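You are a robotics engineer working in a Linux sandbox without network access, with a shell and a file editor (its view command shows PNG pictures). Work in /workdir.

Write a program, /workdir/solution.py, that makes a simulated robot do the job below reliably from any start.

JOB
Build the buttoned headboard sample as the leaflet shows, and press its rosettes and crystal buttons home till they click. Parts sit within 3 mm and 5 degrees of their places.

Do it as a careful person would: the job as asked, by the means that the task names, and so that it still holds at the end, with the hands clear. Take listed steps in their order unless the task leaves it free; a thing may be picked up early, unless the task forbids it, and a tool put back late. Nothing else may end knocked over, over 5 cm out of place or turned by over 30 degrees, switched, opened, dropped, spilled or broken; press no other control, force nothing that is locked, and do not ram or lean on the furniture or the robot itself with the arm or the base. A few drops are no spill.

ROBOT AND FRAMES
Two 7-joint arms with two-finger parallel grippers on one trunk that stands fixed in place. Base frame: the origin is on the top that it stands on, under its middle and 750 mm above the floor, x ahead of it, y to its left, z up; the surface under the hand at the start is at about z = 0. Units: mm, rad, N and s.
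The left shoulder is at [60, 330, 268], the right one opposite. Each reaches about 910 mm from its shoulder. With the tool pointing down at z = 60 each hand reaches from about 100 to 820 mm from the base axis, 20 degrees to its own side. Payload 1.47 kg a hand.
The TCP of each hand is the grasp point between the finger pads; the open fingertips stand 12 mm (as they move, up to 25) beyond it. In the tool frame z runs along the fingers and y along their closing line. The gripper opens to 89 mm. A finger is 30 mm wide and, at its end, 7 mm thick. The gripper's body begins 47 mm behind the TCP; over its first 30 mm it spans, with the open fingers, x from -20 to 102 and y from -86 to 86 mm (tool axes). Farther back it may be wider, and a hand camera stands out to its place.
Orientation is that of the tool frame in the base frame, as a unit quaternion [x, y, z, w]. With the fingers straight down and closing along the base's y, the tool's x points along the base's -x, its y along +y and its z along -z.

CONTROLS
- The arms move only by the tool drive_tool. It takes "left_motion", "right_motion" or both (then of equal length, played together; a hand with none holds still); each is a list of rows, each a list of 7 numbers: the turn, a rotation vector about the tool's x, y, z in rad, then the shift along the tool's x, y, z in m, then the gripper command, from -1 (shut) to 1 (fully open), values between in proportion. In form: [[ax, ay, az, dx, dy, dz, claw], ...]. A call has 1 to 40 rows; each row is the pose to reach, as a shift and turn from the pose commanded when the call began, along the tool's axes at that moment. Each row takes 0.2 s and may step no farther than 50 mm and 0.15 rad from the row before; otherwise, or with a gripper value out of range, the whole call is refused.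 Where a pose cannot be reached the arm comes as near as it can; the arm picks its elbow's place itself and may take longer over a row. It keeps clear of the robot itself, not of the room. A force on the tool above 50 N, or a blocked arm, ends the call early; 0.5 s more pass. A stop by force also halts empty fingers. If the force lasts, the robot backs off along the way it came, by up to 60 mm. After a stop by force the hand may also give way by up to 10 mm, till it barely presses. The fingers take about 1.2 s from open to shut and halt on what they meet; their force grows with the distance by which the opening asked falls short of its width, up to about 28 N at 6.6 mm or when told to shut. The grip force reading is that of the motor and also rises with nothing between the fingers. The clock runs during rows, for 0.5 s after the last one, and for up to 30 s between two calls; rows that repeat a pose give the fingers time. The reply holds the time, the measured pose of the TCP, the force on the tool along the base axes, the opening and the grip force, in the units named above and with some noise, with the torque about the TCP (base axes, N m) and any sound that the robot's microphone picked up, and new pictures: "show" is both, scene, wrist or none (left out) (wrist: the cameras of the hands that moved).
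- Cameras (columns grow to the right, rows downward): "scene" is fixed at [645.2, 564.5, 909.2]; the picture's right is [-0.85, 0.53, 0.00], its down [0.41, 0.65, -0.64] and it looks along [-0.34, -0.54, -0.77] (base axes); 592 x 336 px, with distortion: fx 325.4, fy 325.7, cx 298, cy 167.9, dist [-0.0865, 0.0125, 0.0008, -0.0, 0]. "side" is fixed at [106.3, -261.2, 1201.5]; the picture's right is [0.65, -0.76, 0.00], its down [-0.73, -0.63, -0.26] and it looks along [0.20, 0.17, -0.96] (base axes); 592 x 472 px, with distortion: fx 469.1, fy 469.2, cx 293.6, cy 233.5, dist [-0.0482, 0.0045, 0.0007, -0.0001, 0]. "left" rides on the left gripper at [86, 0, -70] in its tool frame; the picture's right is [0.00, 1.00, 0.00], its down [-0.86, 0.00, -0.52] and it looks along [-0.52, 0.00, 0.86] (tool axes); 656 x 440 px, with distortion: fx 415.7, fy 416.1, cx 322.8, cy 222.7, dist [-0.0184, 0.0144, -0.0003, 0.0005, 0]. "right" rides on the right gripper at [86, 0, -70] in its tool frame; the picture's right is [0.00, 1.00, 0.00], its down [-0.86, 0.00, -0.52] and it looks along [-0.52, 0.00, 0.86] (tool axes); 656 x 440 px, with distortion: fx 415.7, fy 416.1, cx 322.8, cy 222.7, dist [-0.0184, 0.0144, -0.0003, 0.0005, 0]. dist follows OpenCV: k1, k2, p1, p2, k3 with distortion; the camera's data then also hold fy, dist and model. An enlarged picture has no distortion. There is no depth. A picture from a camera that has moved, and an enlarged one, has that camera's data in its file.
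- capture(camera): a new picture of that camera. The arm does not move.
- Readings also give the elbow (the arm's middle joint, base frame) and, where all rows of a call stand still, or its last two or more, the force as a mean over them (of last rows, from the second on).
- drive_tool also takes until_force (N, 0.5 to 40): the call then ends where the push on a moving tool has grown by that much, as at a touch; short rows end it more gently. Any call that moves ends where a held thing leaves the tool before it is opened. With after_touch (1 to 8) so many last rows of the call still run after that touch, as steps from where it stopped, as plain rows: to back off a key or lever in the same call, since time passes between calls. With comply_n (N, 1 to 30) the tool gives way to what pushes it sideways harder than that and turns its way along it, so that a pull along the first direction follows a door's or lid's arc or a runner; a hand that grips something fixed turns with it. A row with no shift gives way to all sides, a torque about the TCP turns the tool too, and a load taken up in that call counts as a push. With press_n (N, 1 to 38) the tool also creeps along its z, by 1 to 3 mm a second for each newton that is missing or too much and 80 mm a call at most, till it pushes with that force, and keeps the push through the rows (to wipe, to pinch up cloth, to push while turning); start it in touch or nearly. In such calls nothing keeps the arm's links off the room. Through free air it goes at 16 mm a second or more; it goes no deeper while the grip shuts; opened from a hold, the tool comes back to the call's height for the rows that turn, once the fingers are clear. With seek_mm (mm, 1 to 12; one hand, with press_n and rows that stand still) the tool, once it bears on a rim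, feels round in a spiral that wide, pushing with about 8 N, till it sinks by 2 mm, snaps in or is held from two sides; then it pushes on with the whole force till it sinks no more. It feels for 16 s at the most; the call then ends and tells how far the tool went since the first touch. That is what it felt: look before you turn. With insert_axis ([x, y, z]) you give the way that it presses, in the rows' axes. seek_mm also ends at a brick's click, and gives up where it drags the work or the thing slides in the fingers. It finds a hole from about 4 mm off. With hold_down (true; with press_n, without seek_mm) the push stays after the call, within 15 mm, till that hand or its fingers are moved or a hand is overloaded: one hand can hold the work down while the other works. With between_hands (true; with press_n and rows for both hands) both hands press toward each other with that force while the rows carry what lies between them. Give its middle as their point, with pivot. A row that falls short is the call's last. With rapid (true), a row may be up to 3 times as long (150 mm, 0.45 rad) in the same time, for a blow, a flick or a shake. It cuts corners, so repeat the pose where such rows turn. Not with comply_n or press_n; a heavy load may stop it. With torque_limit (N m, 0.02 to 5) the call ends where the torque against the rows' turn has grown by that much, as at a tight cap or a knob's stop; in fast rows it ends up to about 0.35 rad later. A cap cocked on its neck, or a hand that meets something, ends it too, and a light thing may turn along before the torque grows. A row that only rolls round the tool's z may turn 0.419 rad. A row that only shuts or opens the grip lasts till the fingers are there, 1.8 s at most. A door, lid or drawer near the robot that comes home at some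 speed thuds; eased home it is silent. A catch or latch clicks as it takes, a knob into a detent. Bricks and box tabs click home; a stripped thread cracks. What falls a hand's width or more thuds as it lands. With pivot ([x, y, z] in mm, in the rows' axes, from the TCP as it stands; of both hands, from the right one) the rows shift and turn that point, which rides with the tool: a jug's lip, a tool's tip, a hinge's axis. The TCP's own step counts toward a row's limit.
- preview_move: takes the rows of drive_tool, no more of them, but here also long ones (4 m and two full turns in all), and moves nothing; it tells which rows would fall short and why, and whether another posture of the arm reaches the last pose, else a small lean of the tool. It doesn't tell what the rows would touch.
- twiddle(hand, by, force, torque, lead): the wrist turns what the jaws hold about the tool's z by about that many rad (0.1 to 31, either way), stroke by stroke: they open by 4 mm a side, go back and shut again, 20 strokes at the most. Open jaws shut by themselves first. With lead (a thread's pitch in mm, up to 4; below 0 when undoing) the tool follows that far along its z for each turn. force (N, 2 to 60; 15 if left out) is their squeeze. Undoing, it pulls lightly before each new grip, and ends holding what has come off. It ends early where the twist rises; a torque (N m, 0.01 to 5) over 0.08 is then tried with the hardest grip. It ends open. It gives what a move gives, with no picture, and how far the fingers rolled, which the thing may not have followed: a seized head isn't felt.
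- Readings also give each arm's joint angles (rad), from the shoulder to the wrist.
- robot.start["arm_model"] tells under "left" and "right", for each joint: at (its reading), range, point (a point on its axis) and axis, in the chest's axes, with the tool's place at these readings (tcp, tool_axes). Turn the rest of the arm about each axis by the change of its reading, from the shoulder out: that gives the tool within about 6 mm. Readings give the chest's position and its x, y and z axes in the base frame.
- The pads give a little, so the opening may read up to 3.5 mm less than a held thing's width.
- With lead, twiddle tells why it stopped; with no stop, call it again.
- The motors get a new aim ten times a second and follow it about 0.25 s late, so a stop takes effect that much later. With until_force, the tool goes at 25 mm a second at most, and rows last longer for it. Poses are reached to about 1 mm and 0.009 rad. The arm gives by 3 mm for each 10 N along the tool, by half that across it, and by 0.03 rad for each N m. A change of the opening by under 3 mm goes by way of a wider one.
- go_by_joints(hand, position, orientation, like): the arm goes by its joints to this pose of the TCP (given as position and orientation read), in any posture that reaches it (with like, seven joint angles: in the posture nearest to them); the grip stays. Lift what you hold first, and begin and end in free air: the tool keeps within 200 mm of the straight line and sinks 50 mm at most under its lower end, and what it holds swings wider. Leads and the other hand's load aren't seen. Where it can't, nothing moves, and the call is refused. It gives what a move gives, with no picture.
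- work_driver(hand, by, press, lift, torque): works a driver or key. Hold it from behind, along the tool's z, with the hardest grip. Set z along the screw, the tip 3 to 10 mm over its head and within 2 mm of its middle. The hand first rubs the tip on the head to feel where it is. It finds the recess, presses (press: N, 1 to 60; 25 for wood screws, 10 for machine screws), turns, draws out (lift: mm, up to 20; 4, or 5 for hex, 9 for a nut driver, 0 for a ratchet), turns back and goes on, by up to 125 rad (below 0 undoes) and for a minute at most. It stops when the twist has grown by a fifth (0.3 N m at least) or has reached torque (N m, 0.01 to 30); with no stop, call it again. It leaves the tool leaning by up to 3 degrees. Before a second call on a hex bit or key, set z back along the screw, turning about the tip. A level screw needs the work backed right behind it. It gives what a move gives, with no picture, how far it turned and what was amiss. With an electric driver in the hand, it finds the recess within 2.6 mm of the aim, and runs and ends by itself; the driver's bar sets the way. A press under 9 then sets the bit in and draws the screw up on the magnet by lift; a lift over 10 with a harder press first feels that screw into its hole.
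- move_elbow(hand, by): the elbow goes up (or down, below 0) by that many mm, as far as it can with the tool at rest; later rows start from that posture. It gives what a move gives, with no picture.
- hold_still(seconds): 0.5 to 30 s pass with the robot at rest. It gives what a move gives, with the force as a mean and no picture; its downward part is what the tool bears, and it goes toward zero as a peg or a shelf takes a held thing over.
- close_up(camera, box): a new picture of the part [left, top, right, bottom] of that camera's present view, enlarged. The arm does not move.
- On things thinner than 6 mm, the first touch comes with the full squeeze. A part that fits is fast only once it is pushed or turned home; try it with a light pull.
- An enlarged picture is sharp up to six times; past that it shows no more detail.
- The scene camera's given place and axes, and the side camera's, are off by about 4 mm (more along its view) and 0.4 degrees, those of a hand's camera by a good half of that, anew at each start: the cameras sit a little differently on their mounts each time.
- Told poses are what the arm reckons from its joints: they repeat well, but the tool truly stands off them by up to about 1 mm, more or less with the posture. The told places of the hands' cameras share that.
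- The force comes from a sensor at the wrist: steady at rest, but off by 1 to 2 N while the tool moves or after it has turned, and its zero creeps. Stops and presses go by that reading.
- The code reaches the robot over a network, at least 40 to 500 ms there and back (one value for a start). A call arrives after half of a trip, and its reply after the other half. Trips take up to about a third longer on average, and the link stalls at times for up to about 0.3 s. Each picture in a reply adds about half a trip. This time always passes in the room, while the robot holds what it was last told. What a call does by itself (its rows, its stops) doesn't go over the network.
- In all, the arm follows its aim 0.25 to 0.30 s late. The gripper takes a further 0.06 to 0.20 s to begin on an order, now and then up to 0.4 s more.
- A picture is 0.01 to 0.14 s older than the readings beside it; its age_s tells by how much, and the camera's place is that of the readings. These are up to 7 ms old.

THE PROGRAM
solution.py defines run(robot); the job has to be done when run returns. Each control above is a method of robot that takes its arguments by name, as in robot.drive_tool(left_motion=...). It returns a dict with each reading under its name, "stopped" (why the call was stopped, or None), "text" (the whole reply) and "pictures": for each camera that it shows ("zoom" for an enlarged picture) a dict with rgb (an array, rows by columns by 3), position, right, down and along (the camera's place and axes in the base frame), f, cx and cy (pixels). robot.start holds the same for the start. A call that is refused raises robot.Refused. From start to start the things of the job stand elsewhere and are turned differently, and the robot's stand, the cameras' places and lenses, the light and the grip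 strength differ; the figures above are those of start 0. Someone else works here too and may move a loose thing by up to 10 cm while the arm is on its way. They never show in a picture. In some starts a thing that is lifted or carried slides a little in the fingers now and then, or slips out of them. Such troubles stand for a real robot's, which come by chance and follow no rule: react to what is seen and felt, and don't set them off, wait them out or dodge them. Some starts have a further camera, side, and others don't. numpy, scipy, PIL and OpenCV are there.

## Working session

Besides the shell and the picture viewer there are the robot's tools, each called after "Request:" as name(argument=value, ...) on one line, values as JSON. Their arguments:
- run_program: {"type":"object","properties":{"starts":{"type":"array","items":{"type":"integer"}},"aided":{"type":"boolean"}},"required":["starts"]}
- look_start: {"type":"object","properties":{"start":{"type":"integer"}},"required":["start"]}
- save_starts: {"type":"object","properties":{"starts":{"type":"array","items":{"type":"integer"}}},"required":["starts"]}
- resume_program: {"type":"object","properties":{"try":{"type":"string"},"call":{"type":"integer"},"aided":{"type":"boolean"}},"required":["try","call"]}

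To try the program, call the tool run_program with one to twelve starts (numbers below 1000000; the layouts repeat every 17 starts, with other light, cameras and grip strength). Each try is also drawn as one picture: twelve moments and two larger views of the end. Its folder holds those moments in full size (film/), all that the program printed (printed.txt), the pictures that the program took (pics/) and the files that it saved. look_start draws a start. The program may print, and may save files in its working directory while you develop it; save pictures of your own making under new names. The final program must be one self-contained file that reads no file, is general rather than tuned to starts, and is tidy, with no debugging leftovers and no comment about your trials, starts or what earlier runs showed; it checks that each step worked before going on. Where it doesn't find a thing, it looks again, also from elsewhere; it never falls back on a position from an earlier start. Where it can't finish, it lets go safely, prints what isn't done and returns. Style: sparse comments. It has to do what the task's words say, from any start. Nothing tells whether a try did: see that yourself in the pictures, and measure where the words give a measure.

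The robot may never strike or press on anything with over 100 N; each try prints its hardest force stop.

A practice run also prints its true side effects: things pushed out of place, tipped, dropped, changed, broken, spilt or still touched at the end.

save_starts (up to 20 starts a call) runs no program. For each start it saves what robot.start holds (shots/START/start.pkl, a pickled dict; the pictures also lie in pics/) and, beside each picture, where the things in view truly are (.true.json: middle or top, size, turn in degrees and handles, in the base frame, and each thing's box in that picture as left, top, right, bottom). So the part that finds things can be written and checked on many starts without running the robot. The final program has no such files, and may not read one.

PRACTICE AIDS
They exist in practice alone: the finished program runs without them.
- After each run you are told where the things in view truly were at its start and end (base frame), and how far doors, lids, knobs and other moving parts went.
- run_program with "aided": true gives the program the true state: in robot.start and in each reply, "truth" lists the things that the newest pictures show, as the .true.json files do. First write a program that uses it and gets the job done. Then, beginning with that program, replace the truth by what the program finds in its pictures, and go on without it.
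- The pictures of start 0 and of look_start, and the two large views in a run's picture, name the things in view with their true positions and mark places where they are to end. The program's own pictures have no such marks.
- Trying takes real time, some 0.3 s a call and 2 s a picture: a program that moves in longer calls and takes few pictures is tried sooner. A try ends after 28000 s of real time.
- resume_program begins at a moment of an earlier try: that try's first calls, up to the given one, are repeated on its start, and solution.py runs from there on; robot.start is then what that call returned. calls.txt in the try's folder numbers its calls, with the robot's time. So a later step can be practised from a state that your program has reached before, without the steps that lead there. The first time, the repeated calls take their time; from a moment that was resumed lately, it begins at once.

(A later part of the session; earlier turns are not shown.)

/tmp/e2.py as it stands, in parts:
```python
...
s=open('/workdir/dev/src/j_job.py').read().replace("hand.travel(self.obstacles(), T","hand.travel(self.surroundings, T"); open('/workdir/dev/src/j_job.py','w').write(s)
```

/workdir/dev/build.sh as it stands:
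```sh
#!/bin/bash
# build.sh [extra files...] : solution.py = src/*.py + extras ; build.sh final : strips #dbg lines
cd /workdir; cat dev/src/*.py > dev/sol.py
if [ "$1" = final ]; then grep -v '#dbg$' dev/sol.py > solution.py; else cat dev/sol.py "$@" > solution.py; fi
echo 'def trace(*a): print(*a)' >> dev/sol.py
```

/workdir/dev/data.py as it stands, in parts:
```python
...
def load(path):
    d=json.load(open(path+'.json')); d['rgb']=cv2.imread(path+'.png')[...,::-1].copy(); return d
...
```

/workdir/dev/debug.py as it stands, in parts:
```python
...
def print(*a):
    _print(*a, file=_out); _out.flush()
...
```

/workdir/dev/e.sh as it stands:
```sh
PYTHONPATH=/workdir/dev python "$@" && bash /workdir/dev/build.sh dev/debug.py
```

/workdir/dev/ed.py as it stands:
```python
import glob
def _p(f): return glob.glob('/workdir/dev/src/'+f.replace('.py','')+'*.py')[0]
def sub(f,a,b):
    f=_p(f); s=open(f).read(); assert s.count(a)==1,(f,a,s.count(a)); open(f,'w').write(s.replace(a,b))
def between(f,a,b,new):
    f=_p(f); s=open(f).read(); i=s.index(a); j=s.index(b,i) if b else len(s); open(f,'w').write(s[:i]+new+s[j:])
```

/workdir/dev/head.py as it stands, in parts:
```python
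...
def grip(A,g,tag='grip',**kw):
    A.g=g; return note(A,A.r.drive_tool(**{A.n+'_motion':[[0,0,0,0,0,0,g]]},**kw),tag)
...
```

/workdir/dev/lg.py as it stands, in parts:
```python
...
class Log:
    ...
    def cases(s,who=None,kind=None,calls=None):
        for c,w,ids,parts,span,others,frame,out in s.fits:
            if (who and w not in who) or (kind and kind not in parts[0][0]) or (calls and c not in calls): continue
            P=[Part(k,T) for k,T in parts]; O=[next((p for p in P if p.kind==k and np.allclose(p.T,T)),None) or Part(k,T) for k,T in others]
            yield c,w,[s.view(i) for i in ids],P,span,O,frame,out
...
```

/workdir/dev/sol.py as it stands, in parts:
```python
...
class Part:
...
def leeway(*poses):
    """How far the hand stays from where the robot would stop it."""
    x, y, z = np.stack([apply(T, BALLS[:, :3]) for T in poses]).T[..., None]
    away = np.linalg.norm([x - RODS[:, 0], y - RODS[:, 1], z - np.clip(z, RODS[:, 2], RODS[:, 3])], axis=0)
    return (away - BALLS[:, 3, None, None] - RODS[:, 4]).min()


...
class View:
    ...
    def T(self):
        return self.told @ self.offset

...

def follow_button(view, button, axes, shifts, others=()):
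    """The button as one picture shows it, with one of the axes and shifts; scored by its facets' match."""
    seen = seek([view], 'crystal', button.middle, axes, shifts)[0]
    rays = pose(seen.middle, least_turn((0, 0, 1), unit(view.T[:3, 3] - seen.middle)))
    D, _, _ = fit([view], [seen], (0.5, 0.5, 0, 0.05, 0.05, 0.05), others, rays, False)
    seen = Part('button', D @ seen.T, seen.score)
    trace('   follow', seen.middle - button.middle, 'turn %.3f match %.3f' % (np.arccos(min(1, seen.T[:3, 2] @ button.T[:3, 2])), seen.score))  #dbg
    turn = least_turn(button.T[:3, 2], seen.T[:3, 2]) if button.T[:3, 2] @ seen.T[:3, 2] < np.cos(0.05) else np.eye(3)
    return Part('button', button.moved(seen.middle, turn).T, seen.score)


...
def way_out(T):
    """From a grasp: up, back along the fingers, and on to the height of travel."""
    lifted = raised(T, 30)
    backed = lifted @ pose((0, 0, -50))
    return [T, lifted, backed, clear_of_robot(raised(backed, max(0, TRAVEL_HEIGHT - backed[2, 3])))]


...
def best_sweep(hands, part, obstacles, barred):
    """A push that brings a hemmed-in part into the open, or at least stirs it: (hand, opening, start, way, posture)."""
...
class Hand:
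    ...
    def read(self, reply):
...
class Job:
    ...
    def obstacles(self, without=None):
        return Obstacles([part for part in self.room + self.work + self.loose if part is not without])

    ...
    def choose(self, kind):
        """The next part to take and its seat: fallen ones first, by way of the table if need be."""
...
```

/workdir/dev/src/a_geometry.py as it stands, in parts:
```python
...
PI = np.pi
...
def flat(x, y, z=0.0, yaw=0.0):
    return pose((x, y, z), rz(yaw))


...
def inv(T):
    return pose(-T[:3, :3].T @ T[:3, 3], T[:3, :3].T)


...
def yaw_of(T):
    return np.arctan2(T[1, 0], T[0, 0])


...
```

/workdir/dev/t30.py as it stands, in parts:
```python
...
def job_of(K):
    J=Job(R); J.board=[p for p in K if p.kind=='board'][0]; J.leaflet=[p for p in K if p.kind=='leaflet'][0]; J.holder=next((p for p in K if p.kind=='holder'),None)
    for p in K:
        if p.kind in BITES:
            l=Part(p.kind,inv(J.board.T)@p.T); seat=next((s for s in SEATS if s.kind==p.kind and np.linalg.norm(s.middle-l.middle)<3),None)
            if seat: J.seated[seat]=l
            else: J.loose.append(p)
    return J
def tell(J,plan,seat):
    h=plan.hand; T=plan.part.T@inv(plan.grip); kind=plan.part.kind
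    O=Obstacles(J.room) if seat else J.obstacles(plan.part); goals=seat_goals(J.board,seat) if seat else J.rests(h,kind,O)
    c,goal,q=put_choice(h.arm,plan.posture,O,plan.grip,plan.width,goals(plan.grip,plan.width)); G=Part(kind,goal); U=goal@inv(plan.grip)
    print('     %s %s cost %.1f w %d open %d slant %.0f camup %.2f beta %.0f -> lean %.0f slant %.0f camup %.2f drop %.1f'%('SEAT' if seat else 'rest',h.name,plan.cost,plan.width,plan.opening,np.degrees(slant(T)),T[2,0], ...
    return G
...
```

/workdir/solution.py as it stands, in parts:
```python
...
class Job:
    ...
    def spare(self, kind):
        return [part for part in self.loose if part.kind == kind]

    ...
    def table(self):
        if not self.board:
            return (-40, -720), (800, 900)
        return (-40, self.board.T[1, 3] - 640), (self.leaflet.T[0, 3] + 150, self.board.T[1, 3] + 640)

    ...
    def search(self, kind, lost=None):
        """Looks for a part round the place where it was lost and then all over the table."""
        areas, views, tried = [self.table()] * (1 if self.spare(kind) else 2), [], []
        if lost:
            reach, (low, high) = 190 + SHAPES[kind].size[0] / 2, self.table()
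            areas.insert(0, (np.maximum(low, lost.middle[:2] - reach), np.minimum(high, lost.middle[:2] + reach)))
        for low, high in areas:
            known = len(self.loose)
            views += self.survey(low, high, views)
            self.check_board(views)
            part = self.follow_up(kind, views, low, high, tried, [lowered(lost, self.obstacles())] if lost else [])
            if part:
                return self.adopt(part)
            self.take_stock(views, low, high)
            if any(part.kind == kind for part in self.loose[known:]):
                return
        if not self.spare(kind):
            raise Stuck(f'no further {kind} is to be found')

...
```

```bash
cd /workdir/dev; cat t30.py | head -50; cat t38.py; grep -n "pick left button\|pick right button" ../runs/030_start54/trace.txt | head -20
```

```text
from t22 import *
np.set_printoptions(precision=1,suppress=True)
for f in ('res28_0.pkl','res28_7.pkl'):
    r=pickle.load(open(f,'rb')); r.pop(('6',4),0); res.update(r)
st=pickle.load(open('/workdir/shots/0/start.pkl','rb'))
class R: start=st
def job_of(K):
    J=Job(R); J.board=[p for p in K if p.kind=='board'][0]; J.leaflet=[p for p in K if p.kind=='leaflet'][0]; J.holder=next((p for p in K if p.kind=='holder'),None)
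    for p in K:
        if p.kind in BITES:
            l=Part(p.kind,inv(J.board.T)@p.T); seat=next((s for s in SEATS if s.kind==p.kind and np.linalg.norm(s.middle-l.middle)<3),None)
            if seat: J.seated[seat]=l
            else: J.loose.append(p)
    return J
def tell(J,plan,seat):
    h=plan.hand; T=plan.part.T@inv(plan.grip); kind=plan.part.kind
    O=Obstacles(J.room) if seat else J.obstacles(plan.part); goals=seat_goals(J.board,seat) if seat else J.rests(h,kind,O)
    c,goal,q=put_choice(h.arm,plan.posture,O,plan.grip,plan.width,goals(plan.grip,plan.width)); G=Part(kind,goal); U=goal@inv(plan.grip)
    print('     %s %s cost %.1f w %d open %d slant %.0f camup %.2f beta %.0f -> lean %.0f slant %.0f camup %.2f drop %.1f'%('SEAT' if seat else 'rest',h.name,plan.cost,plan.width,plan.opening,np.degrees(slant(T)),T[2,0],np.degrees(slant(inv(plan.grip))),np.degrees(G.lean),np.degrees(slant(U)),U[2,0],release_height(kind,U,plan.width) if seat else G.lowest),G.middle[:2],flush=True)
    return G
if __name__=='__main__':
  for s in sys.argv[1:]:
    L,D=drops(f'018_start{s}')
    for i,(k,p,t,at,sv,near,known,area) in enumerate(D):
        if (s,i) not in {**res,**LONG}: continue
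        J=job_of(known_at(s,D,i)); J.loose=[p for p in J.loose if p.kind!=k or p.lean>.2]; part=Part(k,{**res,**LONG}[s,i],studied=True); J.loose.append(part)
        print(s,i,k,part.middle,'lean %.0f'%np.degrees(part.lean))
        for step in range(3):
            t0=time.time(); keep=[p for p in J.loose if p.kind==k and p is not part]; J.spare=lambda k:[part]; J.barred=[]
            try: plan,seat=J.choose(k)
            except Stuck: print('     STUCK %.0fs'%(time.time()-t0)); break
            G=tell(J,plan,seat); time.time()-t0>10 and print('     %.0fs'%(time.time()-t0))
            if seat: break
            lean={'button':1.24 if .3<G.lean<1.5 else G.lean,'rosette':0 if G.lean<.9 else 1.57 if G.lean<2 else G.lean}.get(k,0); a=G.T[:3,2]; J.loose.remove(part)
            part=G.moved(G.middle,least_turn(a,rz(np.arctan2(a[1],a[0]))@ry(lean)@(0,0,1))); part=part.moved(part.middle-(0,0,part.lowest)); part.studied=True; J.loose.append(part)
"""plan for a logged study: RUN call"""
from lg import *
import re,time
np.set_printoptions(precision=1,suppress=True)
st=pickle.load(open('/workdir/shots/0/start.pkl','rb'))
class R: start=st
src=open('t30.py').read(); exec(src[src.index('def job_of'):src.index("if __name__")])
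for a in sys.argv[1:]:
    run,call=a.split(':'); call=int(call); L=Log(run); txt=open(f'/workdir/runs/{run}/trace.txt').read()
    c,w,V,P,span,O,frame,out=next(L.cases(who=['any_round_pose'],calls=[call]))
    m=re.search(r'\[%d\] study \D+\[([^\]]*)\] (.*)'%c,txt); mid=np.array(m.group(1).split(),float); k='button' if P[0].kind=='crystal' else P[0].kind
    p=any_round_pose(V,standing(k,mid,(0,0,1)),O); p.studied=True
    if p.lean<.07: p=p.moved(p.middle,least_turn(p.T[:3,2],(0,0,1)))
    J=job_of(O); J.loose=[q for q in J.loose if q.kind!=k]+[p]; t=time.time()
    plan,seat=J.choose(k); print(a,p.middle,'lean %.2f'%p.lean,'plan',bool(plan),'%.0fs'%(time.time()-t))
    if plan: tell(J,plan,seat); print(plan.grip[:3,3])
    t=time.time(); s=best_sweep(J.hands,p,J.obstacles(p)); print('  sweep',s and (s[0].name,s[1],s[2][:3,3],s[3]),'%.0fs'%(time.time()-t), 'room',J.obstacles(p).gap(apply(raised(p.T,2),p.shape.cloud)))
151:[408] pick right button [227.3 194.7  46.2] cost 1.1 tilt 0.00 lean 0.00 30.0 46.0 [ 1.3  0.3 -0.   1.8  0.   1.  -0.3]
165:[440] pick right button [126.2  63.1  40.2] cost 0.0 tilt 0.00 lean 0.00 30.0 46.0 [ 1.5 -0.1 -0.1  2.4 -0.   0.9 -0.2]
180:[471] pick right button [194.1   8.6  40.2] cost 0.0 tilt 0.00 lean 0.00 30.0 46.0 [ 1.2 -0.3 -0.   2.5 -0.   0.9 -0.4]
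192:[500] pick right button [114.5 -71.2  40.2] cost 0.2 tilt 0.00 lean 0.00 30.0 46.0 [ 1.4 -0.7  0.   2.8  0.   1.  -0.2]
204:[526] pick right button [ 193.3 -102.4   40.2] cost 0.2 tilt 0.00 lean 0.00 30.0 46.0 [ 1.1 -0.7 -0.   2.8 -0.   1.  -0.8]
216:[556] pick right button [148.7 176.1  40.2] cost 1.8 tilt 0.00 lean 0.00 30.0 46.0 [ 1.5  0.2 -0.1  2.   0.   1.  -0.2]
231:[589] pick left button [161.  393.2  40.2] cost 3.8 tilt 0.15 lean 0.00 30.0 46.0 [-1.6 -0.6  0.7  2.7 -2.8 -1.1  2.7]
237:[591] pick left button [137.3 272.8  40.2] cost 4.3 tilt 0.45 lean 0.00 30.0 46.0 [ 0.5 -0.8  0.1  2.9  0.1  1.5 -0. ]
243:[595] pick left button [161.  393.2  40.2] cost 4.8 tilt 0.45 lean 0.00 30.0 46.0 [-0.4 -0.7 -0.   2.8 -0.1  1.5 -0.1]
255:[626] pick left button [136.2 271.   40.4] cost 6.2 tilt 0.15 lean 0.00 30.0 46.0 [-0.5 -0.7  0.7  2.7 -2.8 -1.1  2.7]
261:[627] pick right button [136.2 271.   40.4] cost 7.4 tilt 0.15 lean 0.00 30.0 46.0 [1.4 0.4 0.  1.8 0.1 0.9 2.4]
267:[629] pick left button [136.2 271.   40.4] cost 7.8 tilt 0.15 lean 0.00 30.0 46.0 [ 1.8 -0.7 -0.6  2.7  2.8 -1.1 -2.7]
```

```bash
cd /workdir/dev; cat > t45.py <<'EOF'
"""plans for buttons beside the arm base"""
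from lg import *
import re,time
np.set_printoptions(precision=1,suppress=True)
st=pickle.load(open('/workdir/shots/0/start.pkl','rb'))
class R: start=st
src=open('t30.py').read(); exec(src[src.index('def job_of'):src.index("if __name__")])
L=Log('030_start54')
c,w,V,P,span,O,frame,out=[x for x in L.cases(who=['follow_button']) if len(x[5])>20 and x[0]>=589][0]
print(c,w,len(O))
for a in sys.argv[1:]:
    x,y=map(float,a.split(','))
    J=job_of(O); p=Part('button',flat(x,y)); J.loose=[p]; t=time.time()
    plan,seat=J.choose('button'); print(a,'plan',bool(plan),'%.0fs'%(time.time()-t))
    if plan:
        tell(J,plan,seat); T=p.T@inv(plan.grip); print('    ',plan.grip[:3,3],T[:3,3],'yaw %.0f'%np.degrees(yaw_of(T)+PI),'leeway',[round(leeway(U),1) for U in way_out(T)],plan.posture)
    t=time.time(); s=best_sweep(J.hands,p,J.obstacles(p),[]); print('  sweep',s and (s[0].name,s[1],s[2][:3,3],s[3]),'%.0fs'%(time.time()-t))
EOF
python3 t45.py 135.5,271 137.3,272.8 161,393.2 133,272 140,275 130,265 145,330 150,330 100,250 60,240
```

```text
594 follow_button 30
135.5,271 plan True 1s
     SEAT left cost 6.0 w 30 open 46 slant 9 camup -0.15 beta 9 -> lean 0 slant 9 camup -0.15 drop 6.8 [348.3 228.7]
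     [-1.  -0.  58.7] [142.4 264.1  57.9] yaw 135 leeway [np.float64(7.6), np.float64(7.2), np.float64(23.8), np.float64(43.3)] [ 1.6 -0.6 -0.6  2.7  2.8 -1.1 -2.7]
  sweep None 22s
137.3,272.8 plan True 1s
     SEAT left cost 6.1 w 30 open 46 slant 9 camup -0.15 beta 9 -> lean 0 slant 9 camup -0.15 drop 6.8 [348.3 228.7]
     [-1.  -0.  58.7] [144.2 265.9  57.9] yaw 135 leeway [np.float64(7.2), np.float64(6.8), np.float64(23.5), np.float64(43.0)] [ 1.6 -0.6 -0.6  2.7  2.8 -1.1 -2.7]
  sweep None 23s
161,393.2 plan True 1s
     SEAT left cost 3.5 w 30 open 46 slant 26 camup -0.43 beta 26 -> lean 0 slant 26 camup -0.43 drop 7.2 [348.3 228.7]
     [24.5 -0.  54.5] [162.4 394.   59.7] yaw 210 leeway [np.float64(14.9), np.float64(14.7), np.float64(45.1), np.float64(48.5)] [-0.5 -0.7 -0.   2.8 -0.   1.5 -0. ]
  sweep ('left', 85, array([210.3, 354.9,  41.6]), array([ 4.2, 39.8,  0. ])) 7s
133,272 plan True 5s
     SEAT left cost 9.2 w 30 open 46 slant 9 camup -0.15 beta 9 -> lean 0 slant 9 camup -0.15 drop 6.8 [348.3 228.7]
     [-1.  -0.  58.7] [139.9 265.1  57.9] yaw 135 leeway [np.float64(5.0), np.float64(4.6), np.float64(21.5), np.float64(41.0)] [ 1.6 -0.6 -0.6  2.7  2.8 -1.1 -2.7]
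  sweep None 25s
140,275 plan True 1s
     SEAT left cost 6.1 w 30 open 46 slant 9 camup -0.15 beta 9 -> lean 0 slant 9 camup -0.15 drop 6.8 [348.3 228.7]
     [-1.  -0.  58.7] [146.9 268.1  57.9] yaw 135 leeway [np.float64(7.0), np.float64(6.5), np.float64(23.5), np.float64(43.0)] [ 1.6 -0.6 -0.7  2.7  2.8 -1.1 -2.7]
  sweep None 30s
130,265 plan True 7s
     SEAT left cost 7.0 w 30 open 46 slant 9 camup -0.15 beta 9 -> lean 0 slant 9 camup -0.15 drop 6.8 [348.3 228.7]
     [-1.  -0.  58.7] [136.9 258.1  57.9] yaw 135 leeway [np.float64(6.5), np.float64(6.1), np.float64(24.7), np.float64(44.6)] [ 1.7 -0.6 -0.6  2.7  2.8 -1.1 -2.6]
  sweep None 26s
145,330 plan False 4s
  sweep None 28s
150,330 plan True 5s
     SEAT left cost 15.7 w 30 open 46 slant 17 camup -0.30 beta 17 -> lean 0 slant 17 camup -0.30 drop 10.2 [348.3 228.7]
     [ 4.9  0.  57. ] [162.2 330.   55.9] yaw 180 leeway [np.float64(-1.3), np.float64(-2.0), np.float64(22.3), np.float64(35.0)] [-1.2 -0.5  0.9  2.6 -2.8 -1.2  2.6]
  sweep None 28s
100,250 plan True 5s
     SEAT left cost 8.1 w 30 open 46 slant 17 camup -0.30 beta 17 -> lean 0 slant 17 camup -0.30 drop 10.2 [348.3 228.7]
     [ 4.9  0.  57. ] [103.2 238.2  55.9] yaw 105 leeway [np.float64(8.2), np.float64(7.6), np.float64(27.2), np.float64(36.9)] [ 0.1 -0.5  0.9  2.6 -2.9 -1.1  2.5]
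  sweep None 26s
60,240 plan True 1s
     SEAT left cost 5.4 w 30 open 46 slant 17 camup -0.30 beta 17 -> lean 0 slant 17 camup -0.30 drop 8.2 [348.3 228.7]
     [11.9  0.  57. ] [ 58.6 234.7  58. ] yaw 75 leeway [np.float64(8.4), np.float64(8.0), np.float64(23.6), np.float64(43.0)] [ 0.6 -0.5  0.9  2.6 -2.9 -1.2  2.5]
  sweep ('left', 85, array([ 94.8, 188.2,  18.6]), array([-60. ,  -2.1,   0. ])) 9s
```

```bash
cd /workdir/dev; sed -n 231,285p ../runs/030_start54/trace.txt | cut -c1-330; cat x_guard.py; ls ../runs | tail -5
```

```text
[589] pick left button [161.  393.2  40.2] cost 3.8 tilt 0.15 lean 0.00 30.0 46.0 [-1.6 -0.6  0.7  2.7 -2.8 -1.1  2.7]
[590] refused [ 21.3 753.  330.4] [-1.7 -0.2  0.   1.9  0.   1.4 -0.9] [168.3 400.5 160. ] [-1.6 -0.6  0.7  2.7 -2.8 -1.1  2.7]
[590] via [333.5 827.5 320. ]
[591] refused [333.1 827.2 319.7] [-2.5 -0.7  1.2  2.3 -1.3 -0.1  1.3] [168.3 400.5 160. ] [-1.6 -0.6  0.7  2.7 -2.8 -1.1  2.7]
button: no free way
[591] SETBACK
[591] pick left button [137.3 272.8  40.2] cost 4.3 tilt 0.45 lean 0.00 30.0 46.0 [ 0.5 -0.8  0.1  2.9  0.1  1.5 -0. ]
[594]    follow [-1.1 -1.9  0.1] turn 0.023 match 0.205
[594] locate button [136.2 271.   40.4] moved [-1.1 -1.9  0.1] score 0.20 alike 1.00 True
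[595] preview left hand would fall short: row 3, 4, 5 (row 3: the arm would meet the robot's body; short by 18.0 mm and 0.0 rad; no clear posture reaches the last pose from here)
button: the arm can't get down to the button
[595] SETBACK
[595] pick left button [161.  393.2  40.2] cost 4.8 tilt 0.45 lean 0.00 30.0 46.0 [-0.4 -0.7 -0.   2.8 -0.1  1.5 -0.1]
[597]    follow [ 0.  -0.5 -0. ] turn 0.013 match 0.220
[597] locate button [161.  392.7  40.2] moved [ 0.  -0.5 -0. ] score 0.22 alike 0.99 True
[600]    follow [ 0.1 -0.2 -0. ] turn 0.010 match 0.233
[600] locate button [161.1 392.5  40.2] moved [ 0.1 -0.2 -0. ] score 0.23 alike 0.99 True
[604] at grasp [ 1.   0.2 -0.2]
[610]    follow [ 0.2 -0.3  0.3] turn 0.008 match 0.217
[610] in hand button (array([-0. ,  0.3, -0.3]), array([ 0., -0.,  0.]))
[610] track [ 0.8 -0.3 -0.7] [ 4.2  4.6 -0.6] share 0.66 n 1722
[617] insert button off [ 0.7 -0.1] height 8.6 release 8.3 False
[624] HEARD snap
[624] press height -0.3 True ['snap']
[626] pick left button [136.2 271.   40.4] cost 6.2 tilt 0.15 lean 0.00 30.0 46.0 [-0.5 -0.7  0.7  2.7 -2.8 -1.1  2.7]
[626] refused [425.3 231.1 171.5] [ 0.  -0.2  0.2  2.5  0.1  0.9  0.5] [161.1 260.9 166. ] [-0.5 -0.7  0.7  2.7 -2.8 -1.1  2.7]
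[626] via [495.4 144.7 240. ]
[627] refused [495.9 145.2 240. ] [-0.2 -0.3  0.5  2.5 -2.3  0.   2.6] [161.1 260.9 166. ] [-0.5 -0.7  0.7  2.7 -2.8 -1.1  2.7]
button: no free way
[627] SETBACK
[627] pick right button [136.2 271.   40.4] cost 7.4 tilt 0.15 lean 0.00 30.0 46.0 [1.4 0.4 0.  1.8 0.1 0.9 2.4]
[628] refused [ 384.6 -603.   330.3] [-0.8 -0.2  0.1  1.9  0.   1.4 -0.9] [152.4 249.5 166. ] [1.4 0.4 0.  1.8 0.1 0.9 2.4]
[628] via [ 541.2 -147.   240. ]
[629] refused [ 541.3 -147.   240.3] [0.2 0.1 0.1 1.9 0.1 1.1 0.7] [152.4 249.5 166. ] [1.4 0.4 0.  1.8 0.1 0.9 2.4]
button: no free way
[629] SETBACK
[629] pick left button [136.2 271.   40.4] cost 7.8 tilt 0.15 lean 0.00 30.0 46.0 [ 1.8 -0.7 -0.6  2.7  2.8 -1.1 -2.7]
[633]    follow [-0.6 -0.1  0.2] turn 0.015 match 0.201
[633] locate button [135.7 270.9  40.6] moved [-0.6 -0.1  0.2] score 0.20 alike 1.00 True
[634] preview left hand would fall short: row 2, 5, 6 (row 2: the arm would meet the robot's body; short by 6.0 mm and 0.0 rad; no clear posture reaches the last pose from here; it does with the tool turned by [-0.122, 0.227, 0.035] rad about the base axes)
button: the arm can't get down to the button
[634] SETBACK
[634] sweep left [135.7 270.9  40.6] [131.4 208.6  19. ] [35.3 18.8  0. ]
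[635] refused [152.  249.5 166. ] [ 1.8 -0.7 -0.7  2.7  2.8 -1.1 -2.7] [136.5 200.  166. ] [ 0.3 -0.6  0.5  2.7 -2.8 -1.   1. ]
[635] via [210.   70.2 300. ]
[636] refused [210.4  70.8 299.9] [ 1.  -0.6  0.   2.4  0.   1.4 -1.1] [136.5 200.  166. ] [ 0.3 -0.6  0.5  2.7 -2.8 -1.   1. ]
button: no free way
[636] SETBACK
[636] sweep left [135.7 270.9  40.6] [131.4 208.6  19. ] [35.3 18.8  0. ]
[636] refused [210.4  70.8 299.9] [ 1.  -0.6  0.   2.4  0.   1.4 -1.1] [136.5 200.  166. ] [ 0.3 -0.6  0.5  2.7 -2.8 -1.   1. ]
[636] via [319.8 180.  300. ]
[637] refused [319.8 180.9 300. ] [ 0.5 -0.6  0.   2.4  0.   1.4 -0. ] [136.5 200.  166. ] [ 0.3 -0.6  0.5  2.7 -2.8 -1.   1. ]
button: no free way
[637] SETBACK
[637] sweep left [135.7 270.9  40.6] [131.4 208.6  19. ] [35.3 18.8  0. ]

def run(robot):
    import time
    job = Job(robot); out = []; rng = np.random.default_rng(int(abs(robot.start['left_position'][0]) * 10)); t0 = time.time()
    for hand in job.hands:
        hand.open_to(46)
    for hand, column, count in ((job.hands[0], (60, 330), 50), (job.hands[1], (60, 330), 22), (job.hands[1], (0, 0), 14)):
        n = 0
        while n < count:
            bearing = rng.uniform(-1.3, 1.3) if hand.name == 'left' or not column[0] else rng.uniform(-1.3, -0.3)
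            spin, tilt = rng.uniform(-PI, PI), rng.choice([0, 0.15, 0.3, 0.45, 0.6, 0.75, 0.9, -0.3, -0.6, -0.9])
            R, out_ = downward(spin, tilt), rz(bearing)[:, 0]
            if R[:, 2] @ out_ > 0.15: continue
            at = lambda d, z: pose(np.array([*column, z]) + d * out_, R)
            near = next((d for d in range(80, 200, 5) if COLUMNS.hand_gap(at(d, 40), 46) > 3), None)
            if near is None or near > 150: continue
            q, strain = hand.arm.best_posture(at(near + 70, 190), at(near + 20, 40))
            if strain > 4: continue
            try:
                job.travel(hand, at(near + 70, 190), q)
            except Setback:
                continue
            n += 1
            for z in (20, 45, 80, 160):
                opening = rng.choice([46, 46, 46, 0, 89]); poses = [at(near + 70 - 3.0 * k, z) for k in range(40)]
                rows = [np.r_[turn_between(hand.T, T), (inv(hand.T) @ T)[:3, 3] / 1000, 2 * opening / 89 - 1].tolist() for T in poses]
                text = robot.preview_move(**{hand.name + '_motion': rows})['text']
                out.append((hand.name, column, bearing, spin, tilt, z, opening, hand.joints, job.hands[hand is job.hands[0]].joints, poses, text))
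            pickle.dump(out, open('guard.pkl', 'wb'))
    print('done', time.time() - t0)
030_start135
030_start35
030_start54
031_start3
031_start4
```

```bash
cd /workdir/dev; cat > /tmp/e1.py <<'EOF'
from ed import *
sub('j_', "[self.table()] * (1 if self.spare(kind) else 2)", "[self.table()] * (1 if self.spare(kind) else 4)")
EOF
bash e.sh /tmp/e1.py; cd ..; bash dev/build.sh dev/debug.py; python3 -c "import ast;ast.parse(open('solution.py').read())"; wc -l solution.py; cat dev/debug.py | head -80
```

```text
2205 solution.py


# ---- dev only
import pickle, sys
np.set_printoptions(precision=1, suppress=True, linewidth=200)
_state = {'calls': 0, 'clock': 0}
_fits = []
_out = open('trace.txt', 'w'); _print = print
def print(*a):
    _print(*a, file=_out); _out.flush()
def trace(*a):
    print(f"[{_state['calls']}]", *a)
class _Spy:
    def __init__(s, r): s.r = r; s.start = r.start; s.Refused = r.Refused
    def __getattr__(s, n):
        def f(**kw):
            o = getattr(s.r, n)(**kw); _state['calls'] += 1; _state['reply'] = o
            if o.get('heard'): trace('HEARD', o['heard'])
            st = o.get('stopped')
            if st and 'seek_mm' not in kw and ('until_force' not in kw or 'as much as was asked' not in st): trace('STOPPED', n, st[:200])
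            return o
        return f
_look = Hand.look
def _looked(hand):
    v = _look(hand); v.id = _state['calls']; o = _state['reply']; p = dict(o['pictures'][hand.name])
    p['rgb'] = cv2.imencode('.jpg', v.rgb[..., ::-1], [cv2.IMWRITE_JPEG_QUALITY, 97, cv2.IMWRITE_JPEG_SAMPLING_FACTOR, cv2.IMWRITE_JPEG_SAMPLING_FACTOR_444])[1]
    p['white'] = v.white
    _views[v.id] = (hand.name, p, hand.opening, o.get('truth')); _offsets[hand.name] = hand.offset
    return v
_views, _offsets = {}, {}
Hand.look = _looked
_fit = fit
def fit(views, parts, span, others=(), frame=None, search=True):
    out = _fit(views, parts, span, others, frame, search)
    who = sys._getframe(1).f_code.co_name
    if who not in ('confirm', 'find_leaflet', 'calibrate', 'find_board'):
        _fits.append((_state['calls'], who, [v.id for v in views], [(p.kind, p.T.copy()) for p in parts], span, [(p.kind, p.T.copy()) for p in others], frame, out))
    return out
_run = run
def run(robot):
    import time; t0 = time.process_time()
    try:
        _run(_Spy(robot)); print('cpu %.0f' % (time.process_time() - t0))
    finally:
        pickle.dump((_views, _offsets, _fits), open('log.pkl', 'wb'))
```

Request:
run_program(starts=[54,101,71,88], aided=true)

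```text
start 54: the program ran to its end; ended at 1770 s after 814 calls; force stops 0; side effects: none; picture: runs/032_start54/film.png
truly, at the start (base frame, mm): plywood backboard middle [390.0, 145.0, 24.0], turned -88.0 degrees; short stile middle [399.0, -83.0, 9.0], turned 0.0 degrees; long rail middle [348.0, -336.0, 9.0], turned 13.0 degrees; short stile middle [404.0, -136.0, 9.0], turned 180.0 degrees; long rail middle [341.0, -215.0, 9.0], turned -176.0 degrees; pink velvet pad middle [320.0, 400.0, 13.0], turned 1.0 degrees; teal velvet pad middle [46.0, 472.0, 13.0], turned -177.0 degrees; teal velvet pad middle [403.0, 422.0, 13.0], turned 5.0 degrees; pink velvet pad middle [571.0, 518.0, 13.0], turned 170.0 degrees; corner rosette middle [223.0, 364.0, 9.0], turned 43.0 degrees; corner rosette middle [482.0, 511.0, 9.0], turned 37.0 degrees; corner rosette middle [483.0, 370.0, 9.0], turned 127.0 degrees; corner rosette middle [244.0, 511.0, 9.0], turned -2.0 degrees; crystal stud button middle [160.0, 393.0, 25.0], turned -52.0 degrees; crystal stud button middle [148.0, 176.0, 25.0], turned 40.0 degrees; crystal stud button middle [230.0, 196.0, 31.0], turned 90.0 degrees
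truly, at the end (base frame, mm): plywood backboard middle [391.0, 145.0, 24.0], turned -88.0 degrees; short stile middle [387.0, 275.0, 27.0], turned 2.0 degrees; long rail middle [291.0, 143.0, 27.0], turned -88.0 degrees; short stile middle [395.0, 16.0, 27.0], turned -178.0 degrees; long rail middle [490.0, 149.0, 27.0], turned -88.0 degrees; pink velvet pad middle [388.0, 230.0, 31.0], turned 92.0 degrees; teal velvet pad middle [391.0, 117.0, 31.0], turned -88.0 degrees; teal velvet pad middle [390.0, 174.0, 31.0], turned 92.0 degrees; pink velvet pad middle [394.0, 61.0, 31.0], turned 92.0 degrees; corner rosette middle [296.0, 13.0, 45.0], turned -134.0 degrees; corner rosette middle [485.0, 278.0, 45.0], turned 68.0 degrees; corner rosette middle [494.0, 20.0, 45.0], turned -82.0 degrees; corner rosette middle [287.0, 271.0, 45.0], turned -30.0 degrees; crystal stud button middle [426.0, 231.0, 31.0], turned -51.0 degrees; crystal stud button middle [352.0, 172.0, 31.0], turned 101.0 degrees; crystal stud button middle [428.0, 175.0, 31.0], turned 32.0 degrees

start 101: the program ran to its end; ended at 1627 s after 810 calls; force stops 0; side effects: none; picture: runs/032_start101/film.png
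truly, at the start (base frame, mm): plywood backboard middle [443.0, 87.0, 24.0], turned -87.0 degrees; short stile middle [445.0, -95.0, 9.0], turned 0.0 degrees; long rail middle [493.0, -221.0, 9.0], turned -5.0 degrees; short stile middle [467.0, -156.0, 9.0], turned -180.0 degrees; long rail middle [506.0, -378.0, 9.0], turned 29.0 degrees; pink velvet pad middle [355.0, 359.0, 13.0], turned 6.0 degrees; teal velvet pad middle [218.0, 392.0, 13.0], turned 29.0 degrees; teal velvet pad middle [437.0, 349.0, 13.0], turned 2.0 degrees; pink velvet pad middle [563.0, 336.0, 13.0], turned 4.0 degrees; corner rosette middle [416.0, 516.0, 9.0], turned 101.0 degrees; corner rosette middle [520.0, 480.0, 9.0], turned 19.0 degrees; corner rosette middle [282.0, 552.0, 9.0], turned -27.0 degrees; corner rosette middle [409.0, 610.0, 9.0], turned -175.0 degrees; crystal stud button middle [164.0, 8.0, 25.0], turned -90.0 degrees; crystal stud button middle [280.0, 190.0, 31.0], turned 90.0 degrees; crystal stud button middle [187.0, 150.0, 25.0], turned -117.0 degrees
truly, at the end (base frame, mm): plywood backboard middle [443.0, 87.0, 24.0], turned -87.0 degrees; short stile middle [437.0, 216.0, 27.0], turned -177.0 degrees; long rail middle [542.0, 91.0, 27.0], turned 93.0 degrees; short stile middle [449.0, -43.0, 27.0], turned -177.0 degrees; long rail middle [343.0, 82.0, 27.0], turned 93.0 degrees; pink velvet pad middle [439.0, 171.0, 31.0], turned 93.0 degrees; teal velvet pad middle [443.0, 58.0, 31.0], turned -87.0 degrees; teal velvet pad middle [442.0, 114.0, 31.0], turned 93.0 degrees; pink velvet pad middle [447.0, 2.0, 31.0], turned 93.0 degrees; corner rosette middle [547.0, -38.0, 45.0], turned -114.0 degrees; corner rosette middle [536.0, 220.0, 45.0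], turned 52.0 degrees; corner rosette middle [338.0, 211.0, 45.0], turned -54.0 degrees; corner rosette middle [350.0, -47.0, 45.0], turned 39.0 degrees; crystal stud button middle [406.0, 57.0, 31.0], turned 2.0 degrees; crystal stud button middle [401.0, 169.0, 31.0], turned 62.0 degrees; crystal stud button middle [479.0, 117.0, 31.0], turned 179.0 degrees

start 71: the program ran to its end; ended at 1598 s after 849 calls; force stops 0; side effects: none; picture: runs/032_start71/film.png
truly, at the start (base frame, mm): plywood backboard middle [390.0, 145.0, 24.0], turned -88.0 degrees; short stile middle [399.0, -83.0, 9.0], turned 0.0 degrees; long rail middle [348.0, -336.0, 9.0], turned 13.0 degrees; short stile middle [404.0, -136.0, 9.0], turned 180.0 degrees; long rail middle [341.0, -215.0, 9.0], turned -176.0 degrees; pink velvet pad middle [320.0, 400.0, 13.0], turned 1.0 degrees; teal velvet pad middle [46.0, 472.0, 13.0], turned -177.0 degrees; teal velvet pad middle [403.0, 422.0, 13.0], turned 5.0 degrees; pink velvet pad middle [571.0, 518.0, 13.0], turned 170.0 degrees; corner rosette middle [223.0, 364.0, 9.0], turned 43.0 degrees; corner rosette middle [482.0, 511.0, 9.0], turned 37.0 degrees; corner rosette middle [483.0, 370.0, 9.0], turned 127.0 degrees; corner rosette middle [244.0, 511.0, 9.0], turned -2.0 degrees; crystal stud button middle [160.0, 393.0, 25.0], turned -52.0 degrees; crystal stud button middle [148.0, 176.0, 25.0], turned 40.0 degrees; crystal stud button middle [230.0, 196.0, 31.0], turned 90.0 degrees
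truly, at the end (base frame, mm): plywood backboard middle [391.0, 145.0, 24.0], turned -88.0 degrees; short stile middle [386.0, 275.0, 27.0], turned 2.0 degrees; long rail middle [291.0, 142.0, 27.0], turned 92.0 degrees; short stile middle [395.0, 16.0, 27.0], turned -178.0 degrees; long rail middle [490.0, 148.0, 27.0], turned -88.0 degrees; pink velvet pad middle [388.0, 230.0, 31.0], turned 92.0 degrees; teal velvet pad middle [392.0, 117.0, 31.0], turned -88.0 degrees; teal velvet pad middle [390.0, 173.0, 31.0], turned 92.0 degrees; pink velvet pad middle [395.0, 60.0, 31.0], turned 92.0 degrees; corner rosette middle [296.0, 13.0, 45.0], turned -135.0 degrees; corner rosette middle [485.0, 277.0, 45.0], turned 69.0 degrees; corner rosette middle [494.0, 19.0, 45.0], turned -79.0 degrees; corner rosette middle [287.0, 271.0, 45.0], turned -30.0 degrees; crystal stud button middle [426.0, 231.0, 31.0], turned -51.0 degrees; crystal stud button middle [352.0, 172.0, 31.0], turned -109.0 degrees; crystal stud button middle [428.0, 175.0, 31.0], turned 32.0 degrees

start 88: the program ran to its end; ended at 1695 s after 790 calls; force stops 0; side effects: none; picture: runs/032_start88/film.png
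truly, at the start (base frame, mm): plywood backboard middle [390.0, 145.0, 24.0], turned -88.0 degrees; short stile middle [399.0, -83.0, 9.0], turned 0.0 degrees; long rail middle [348.0, -336.0, 9.0], turned 13.0 degrees; short stile middle [404.0, -136.0, 9.0], turned 180.0 degrees; long rail middle [341.0, -215.0, 9.0], turned -176.0 degrees; pink velvet pad middle [320.0, 400.0, 13.0], turned 1.0 degrees; teal velvet pad middle [46.0, 472.0, 13.0], turned -177.0 degrees; teal velvet pad middle [403.0, 422.0, 13.0], turned 5.0 degrees; pink velvet pad middle [571.0, 518.0, 13.0], turned 170.0 degrees; corner rosette middle [223.0, 364.0, 9.0], turned 43.0 degrees; corner rosette middle [482.0, 511.0, 9.0], turned 37.0 degrees; corner rosette middle [483.0, 370.0, 9.0], turned 127.0 degrees; corner rosette middle [244.0, 511.0, 9.0], turned -2.0 degrees; crystal stud button middle [160.0, 393.0, 25.0], turned -52.0 degrees; crystal stud button middle [148.0, 176.0, 25.0], turned 40.0 degrees; crystal stud button middle [230.0, 196.0, 31.0], turned 90.0 degrees
truly, at the end (base frame, mm): plywood backboard middle [391.0, 145.0, 24.0], turned -88.0 degrees; short stile middle [387.0, 275.0, 27.0], turned 2.0 degrees; long rail middle [291.0, 143.0, 27.0], turned 92.0 degrees; short stile middle [395.0, 16.0, 27.0], turned -178.0 degrees; long rail middle [490.0, 149.0, 27.0], turned -88.0 degrees; pink velvet pad middle [389.0, 230.0, 31.0], turned 92.0 degrees; teal velvet pad middle [391.0, 118.0, 31.0], turned 92.0 degrees; teal velvet pad middle [390.0, 174.0, 31.0], turned 92.0 degrees; pink velvet pad middle [394.0, 60.0, 31.0], turned 92.0 degrees; corner rosette middle [296.0, 13.0, 45.0], turned -134.0 degrees; corner rosette middle [485.0, 278.0, 45.0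], turned 68.0 degrees; corner rosette middle [494.0, 20.0, 45.0], turned -82.0 degrees; corner rosette middle [287.0, 271.0, 45.0], turned -40.0 degrees; crystal stud button middle [426.0, 231.0, 31.0], turned -52.0 degrees; crystal stud button middle [352.0, 172.0, 31.0], turned 100.0 degrees; crystal stud button middle [428.0, 175.0, 31.0], turned 32.0 degrees
```

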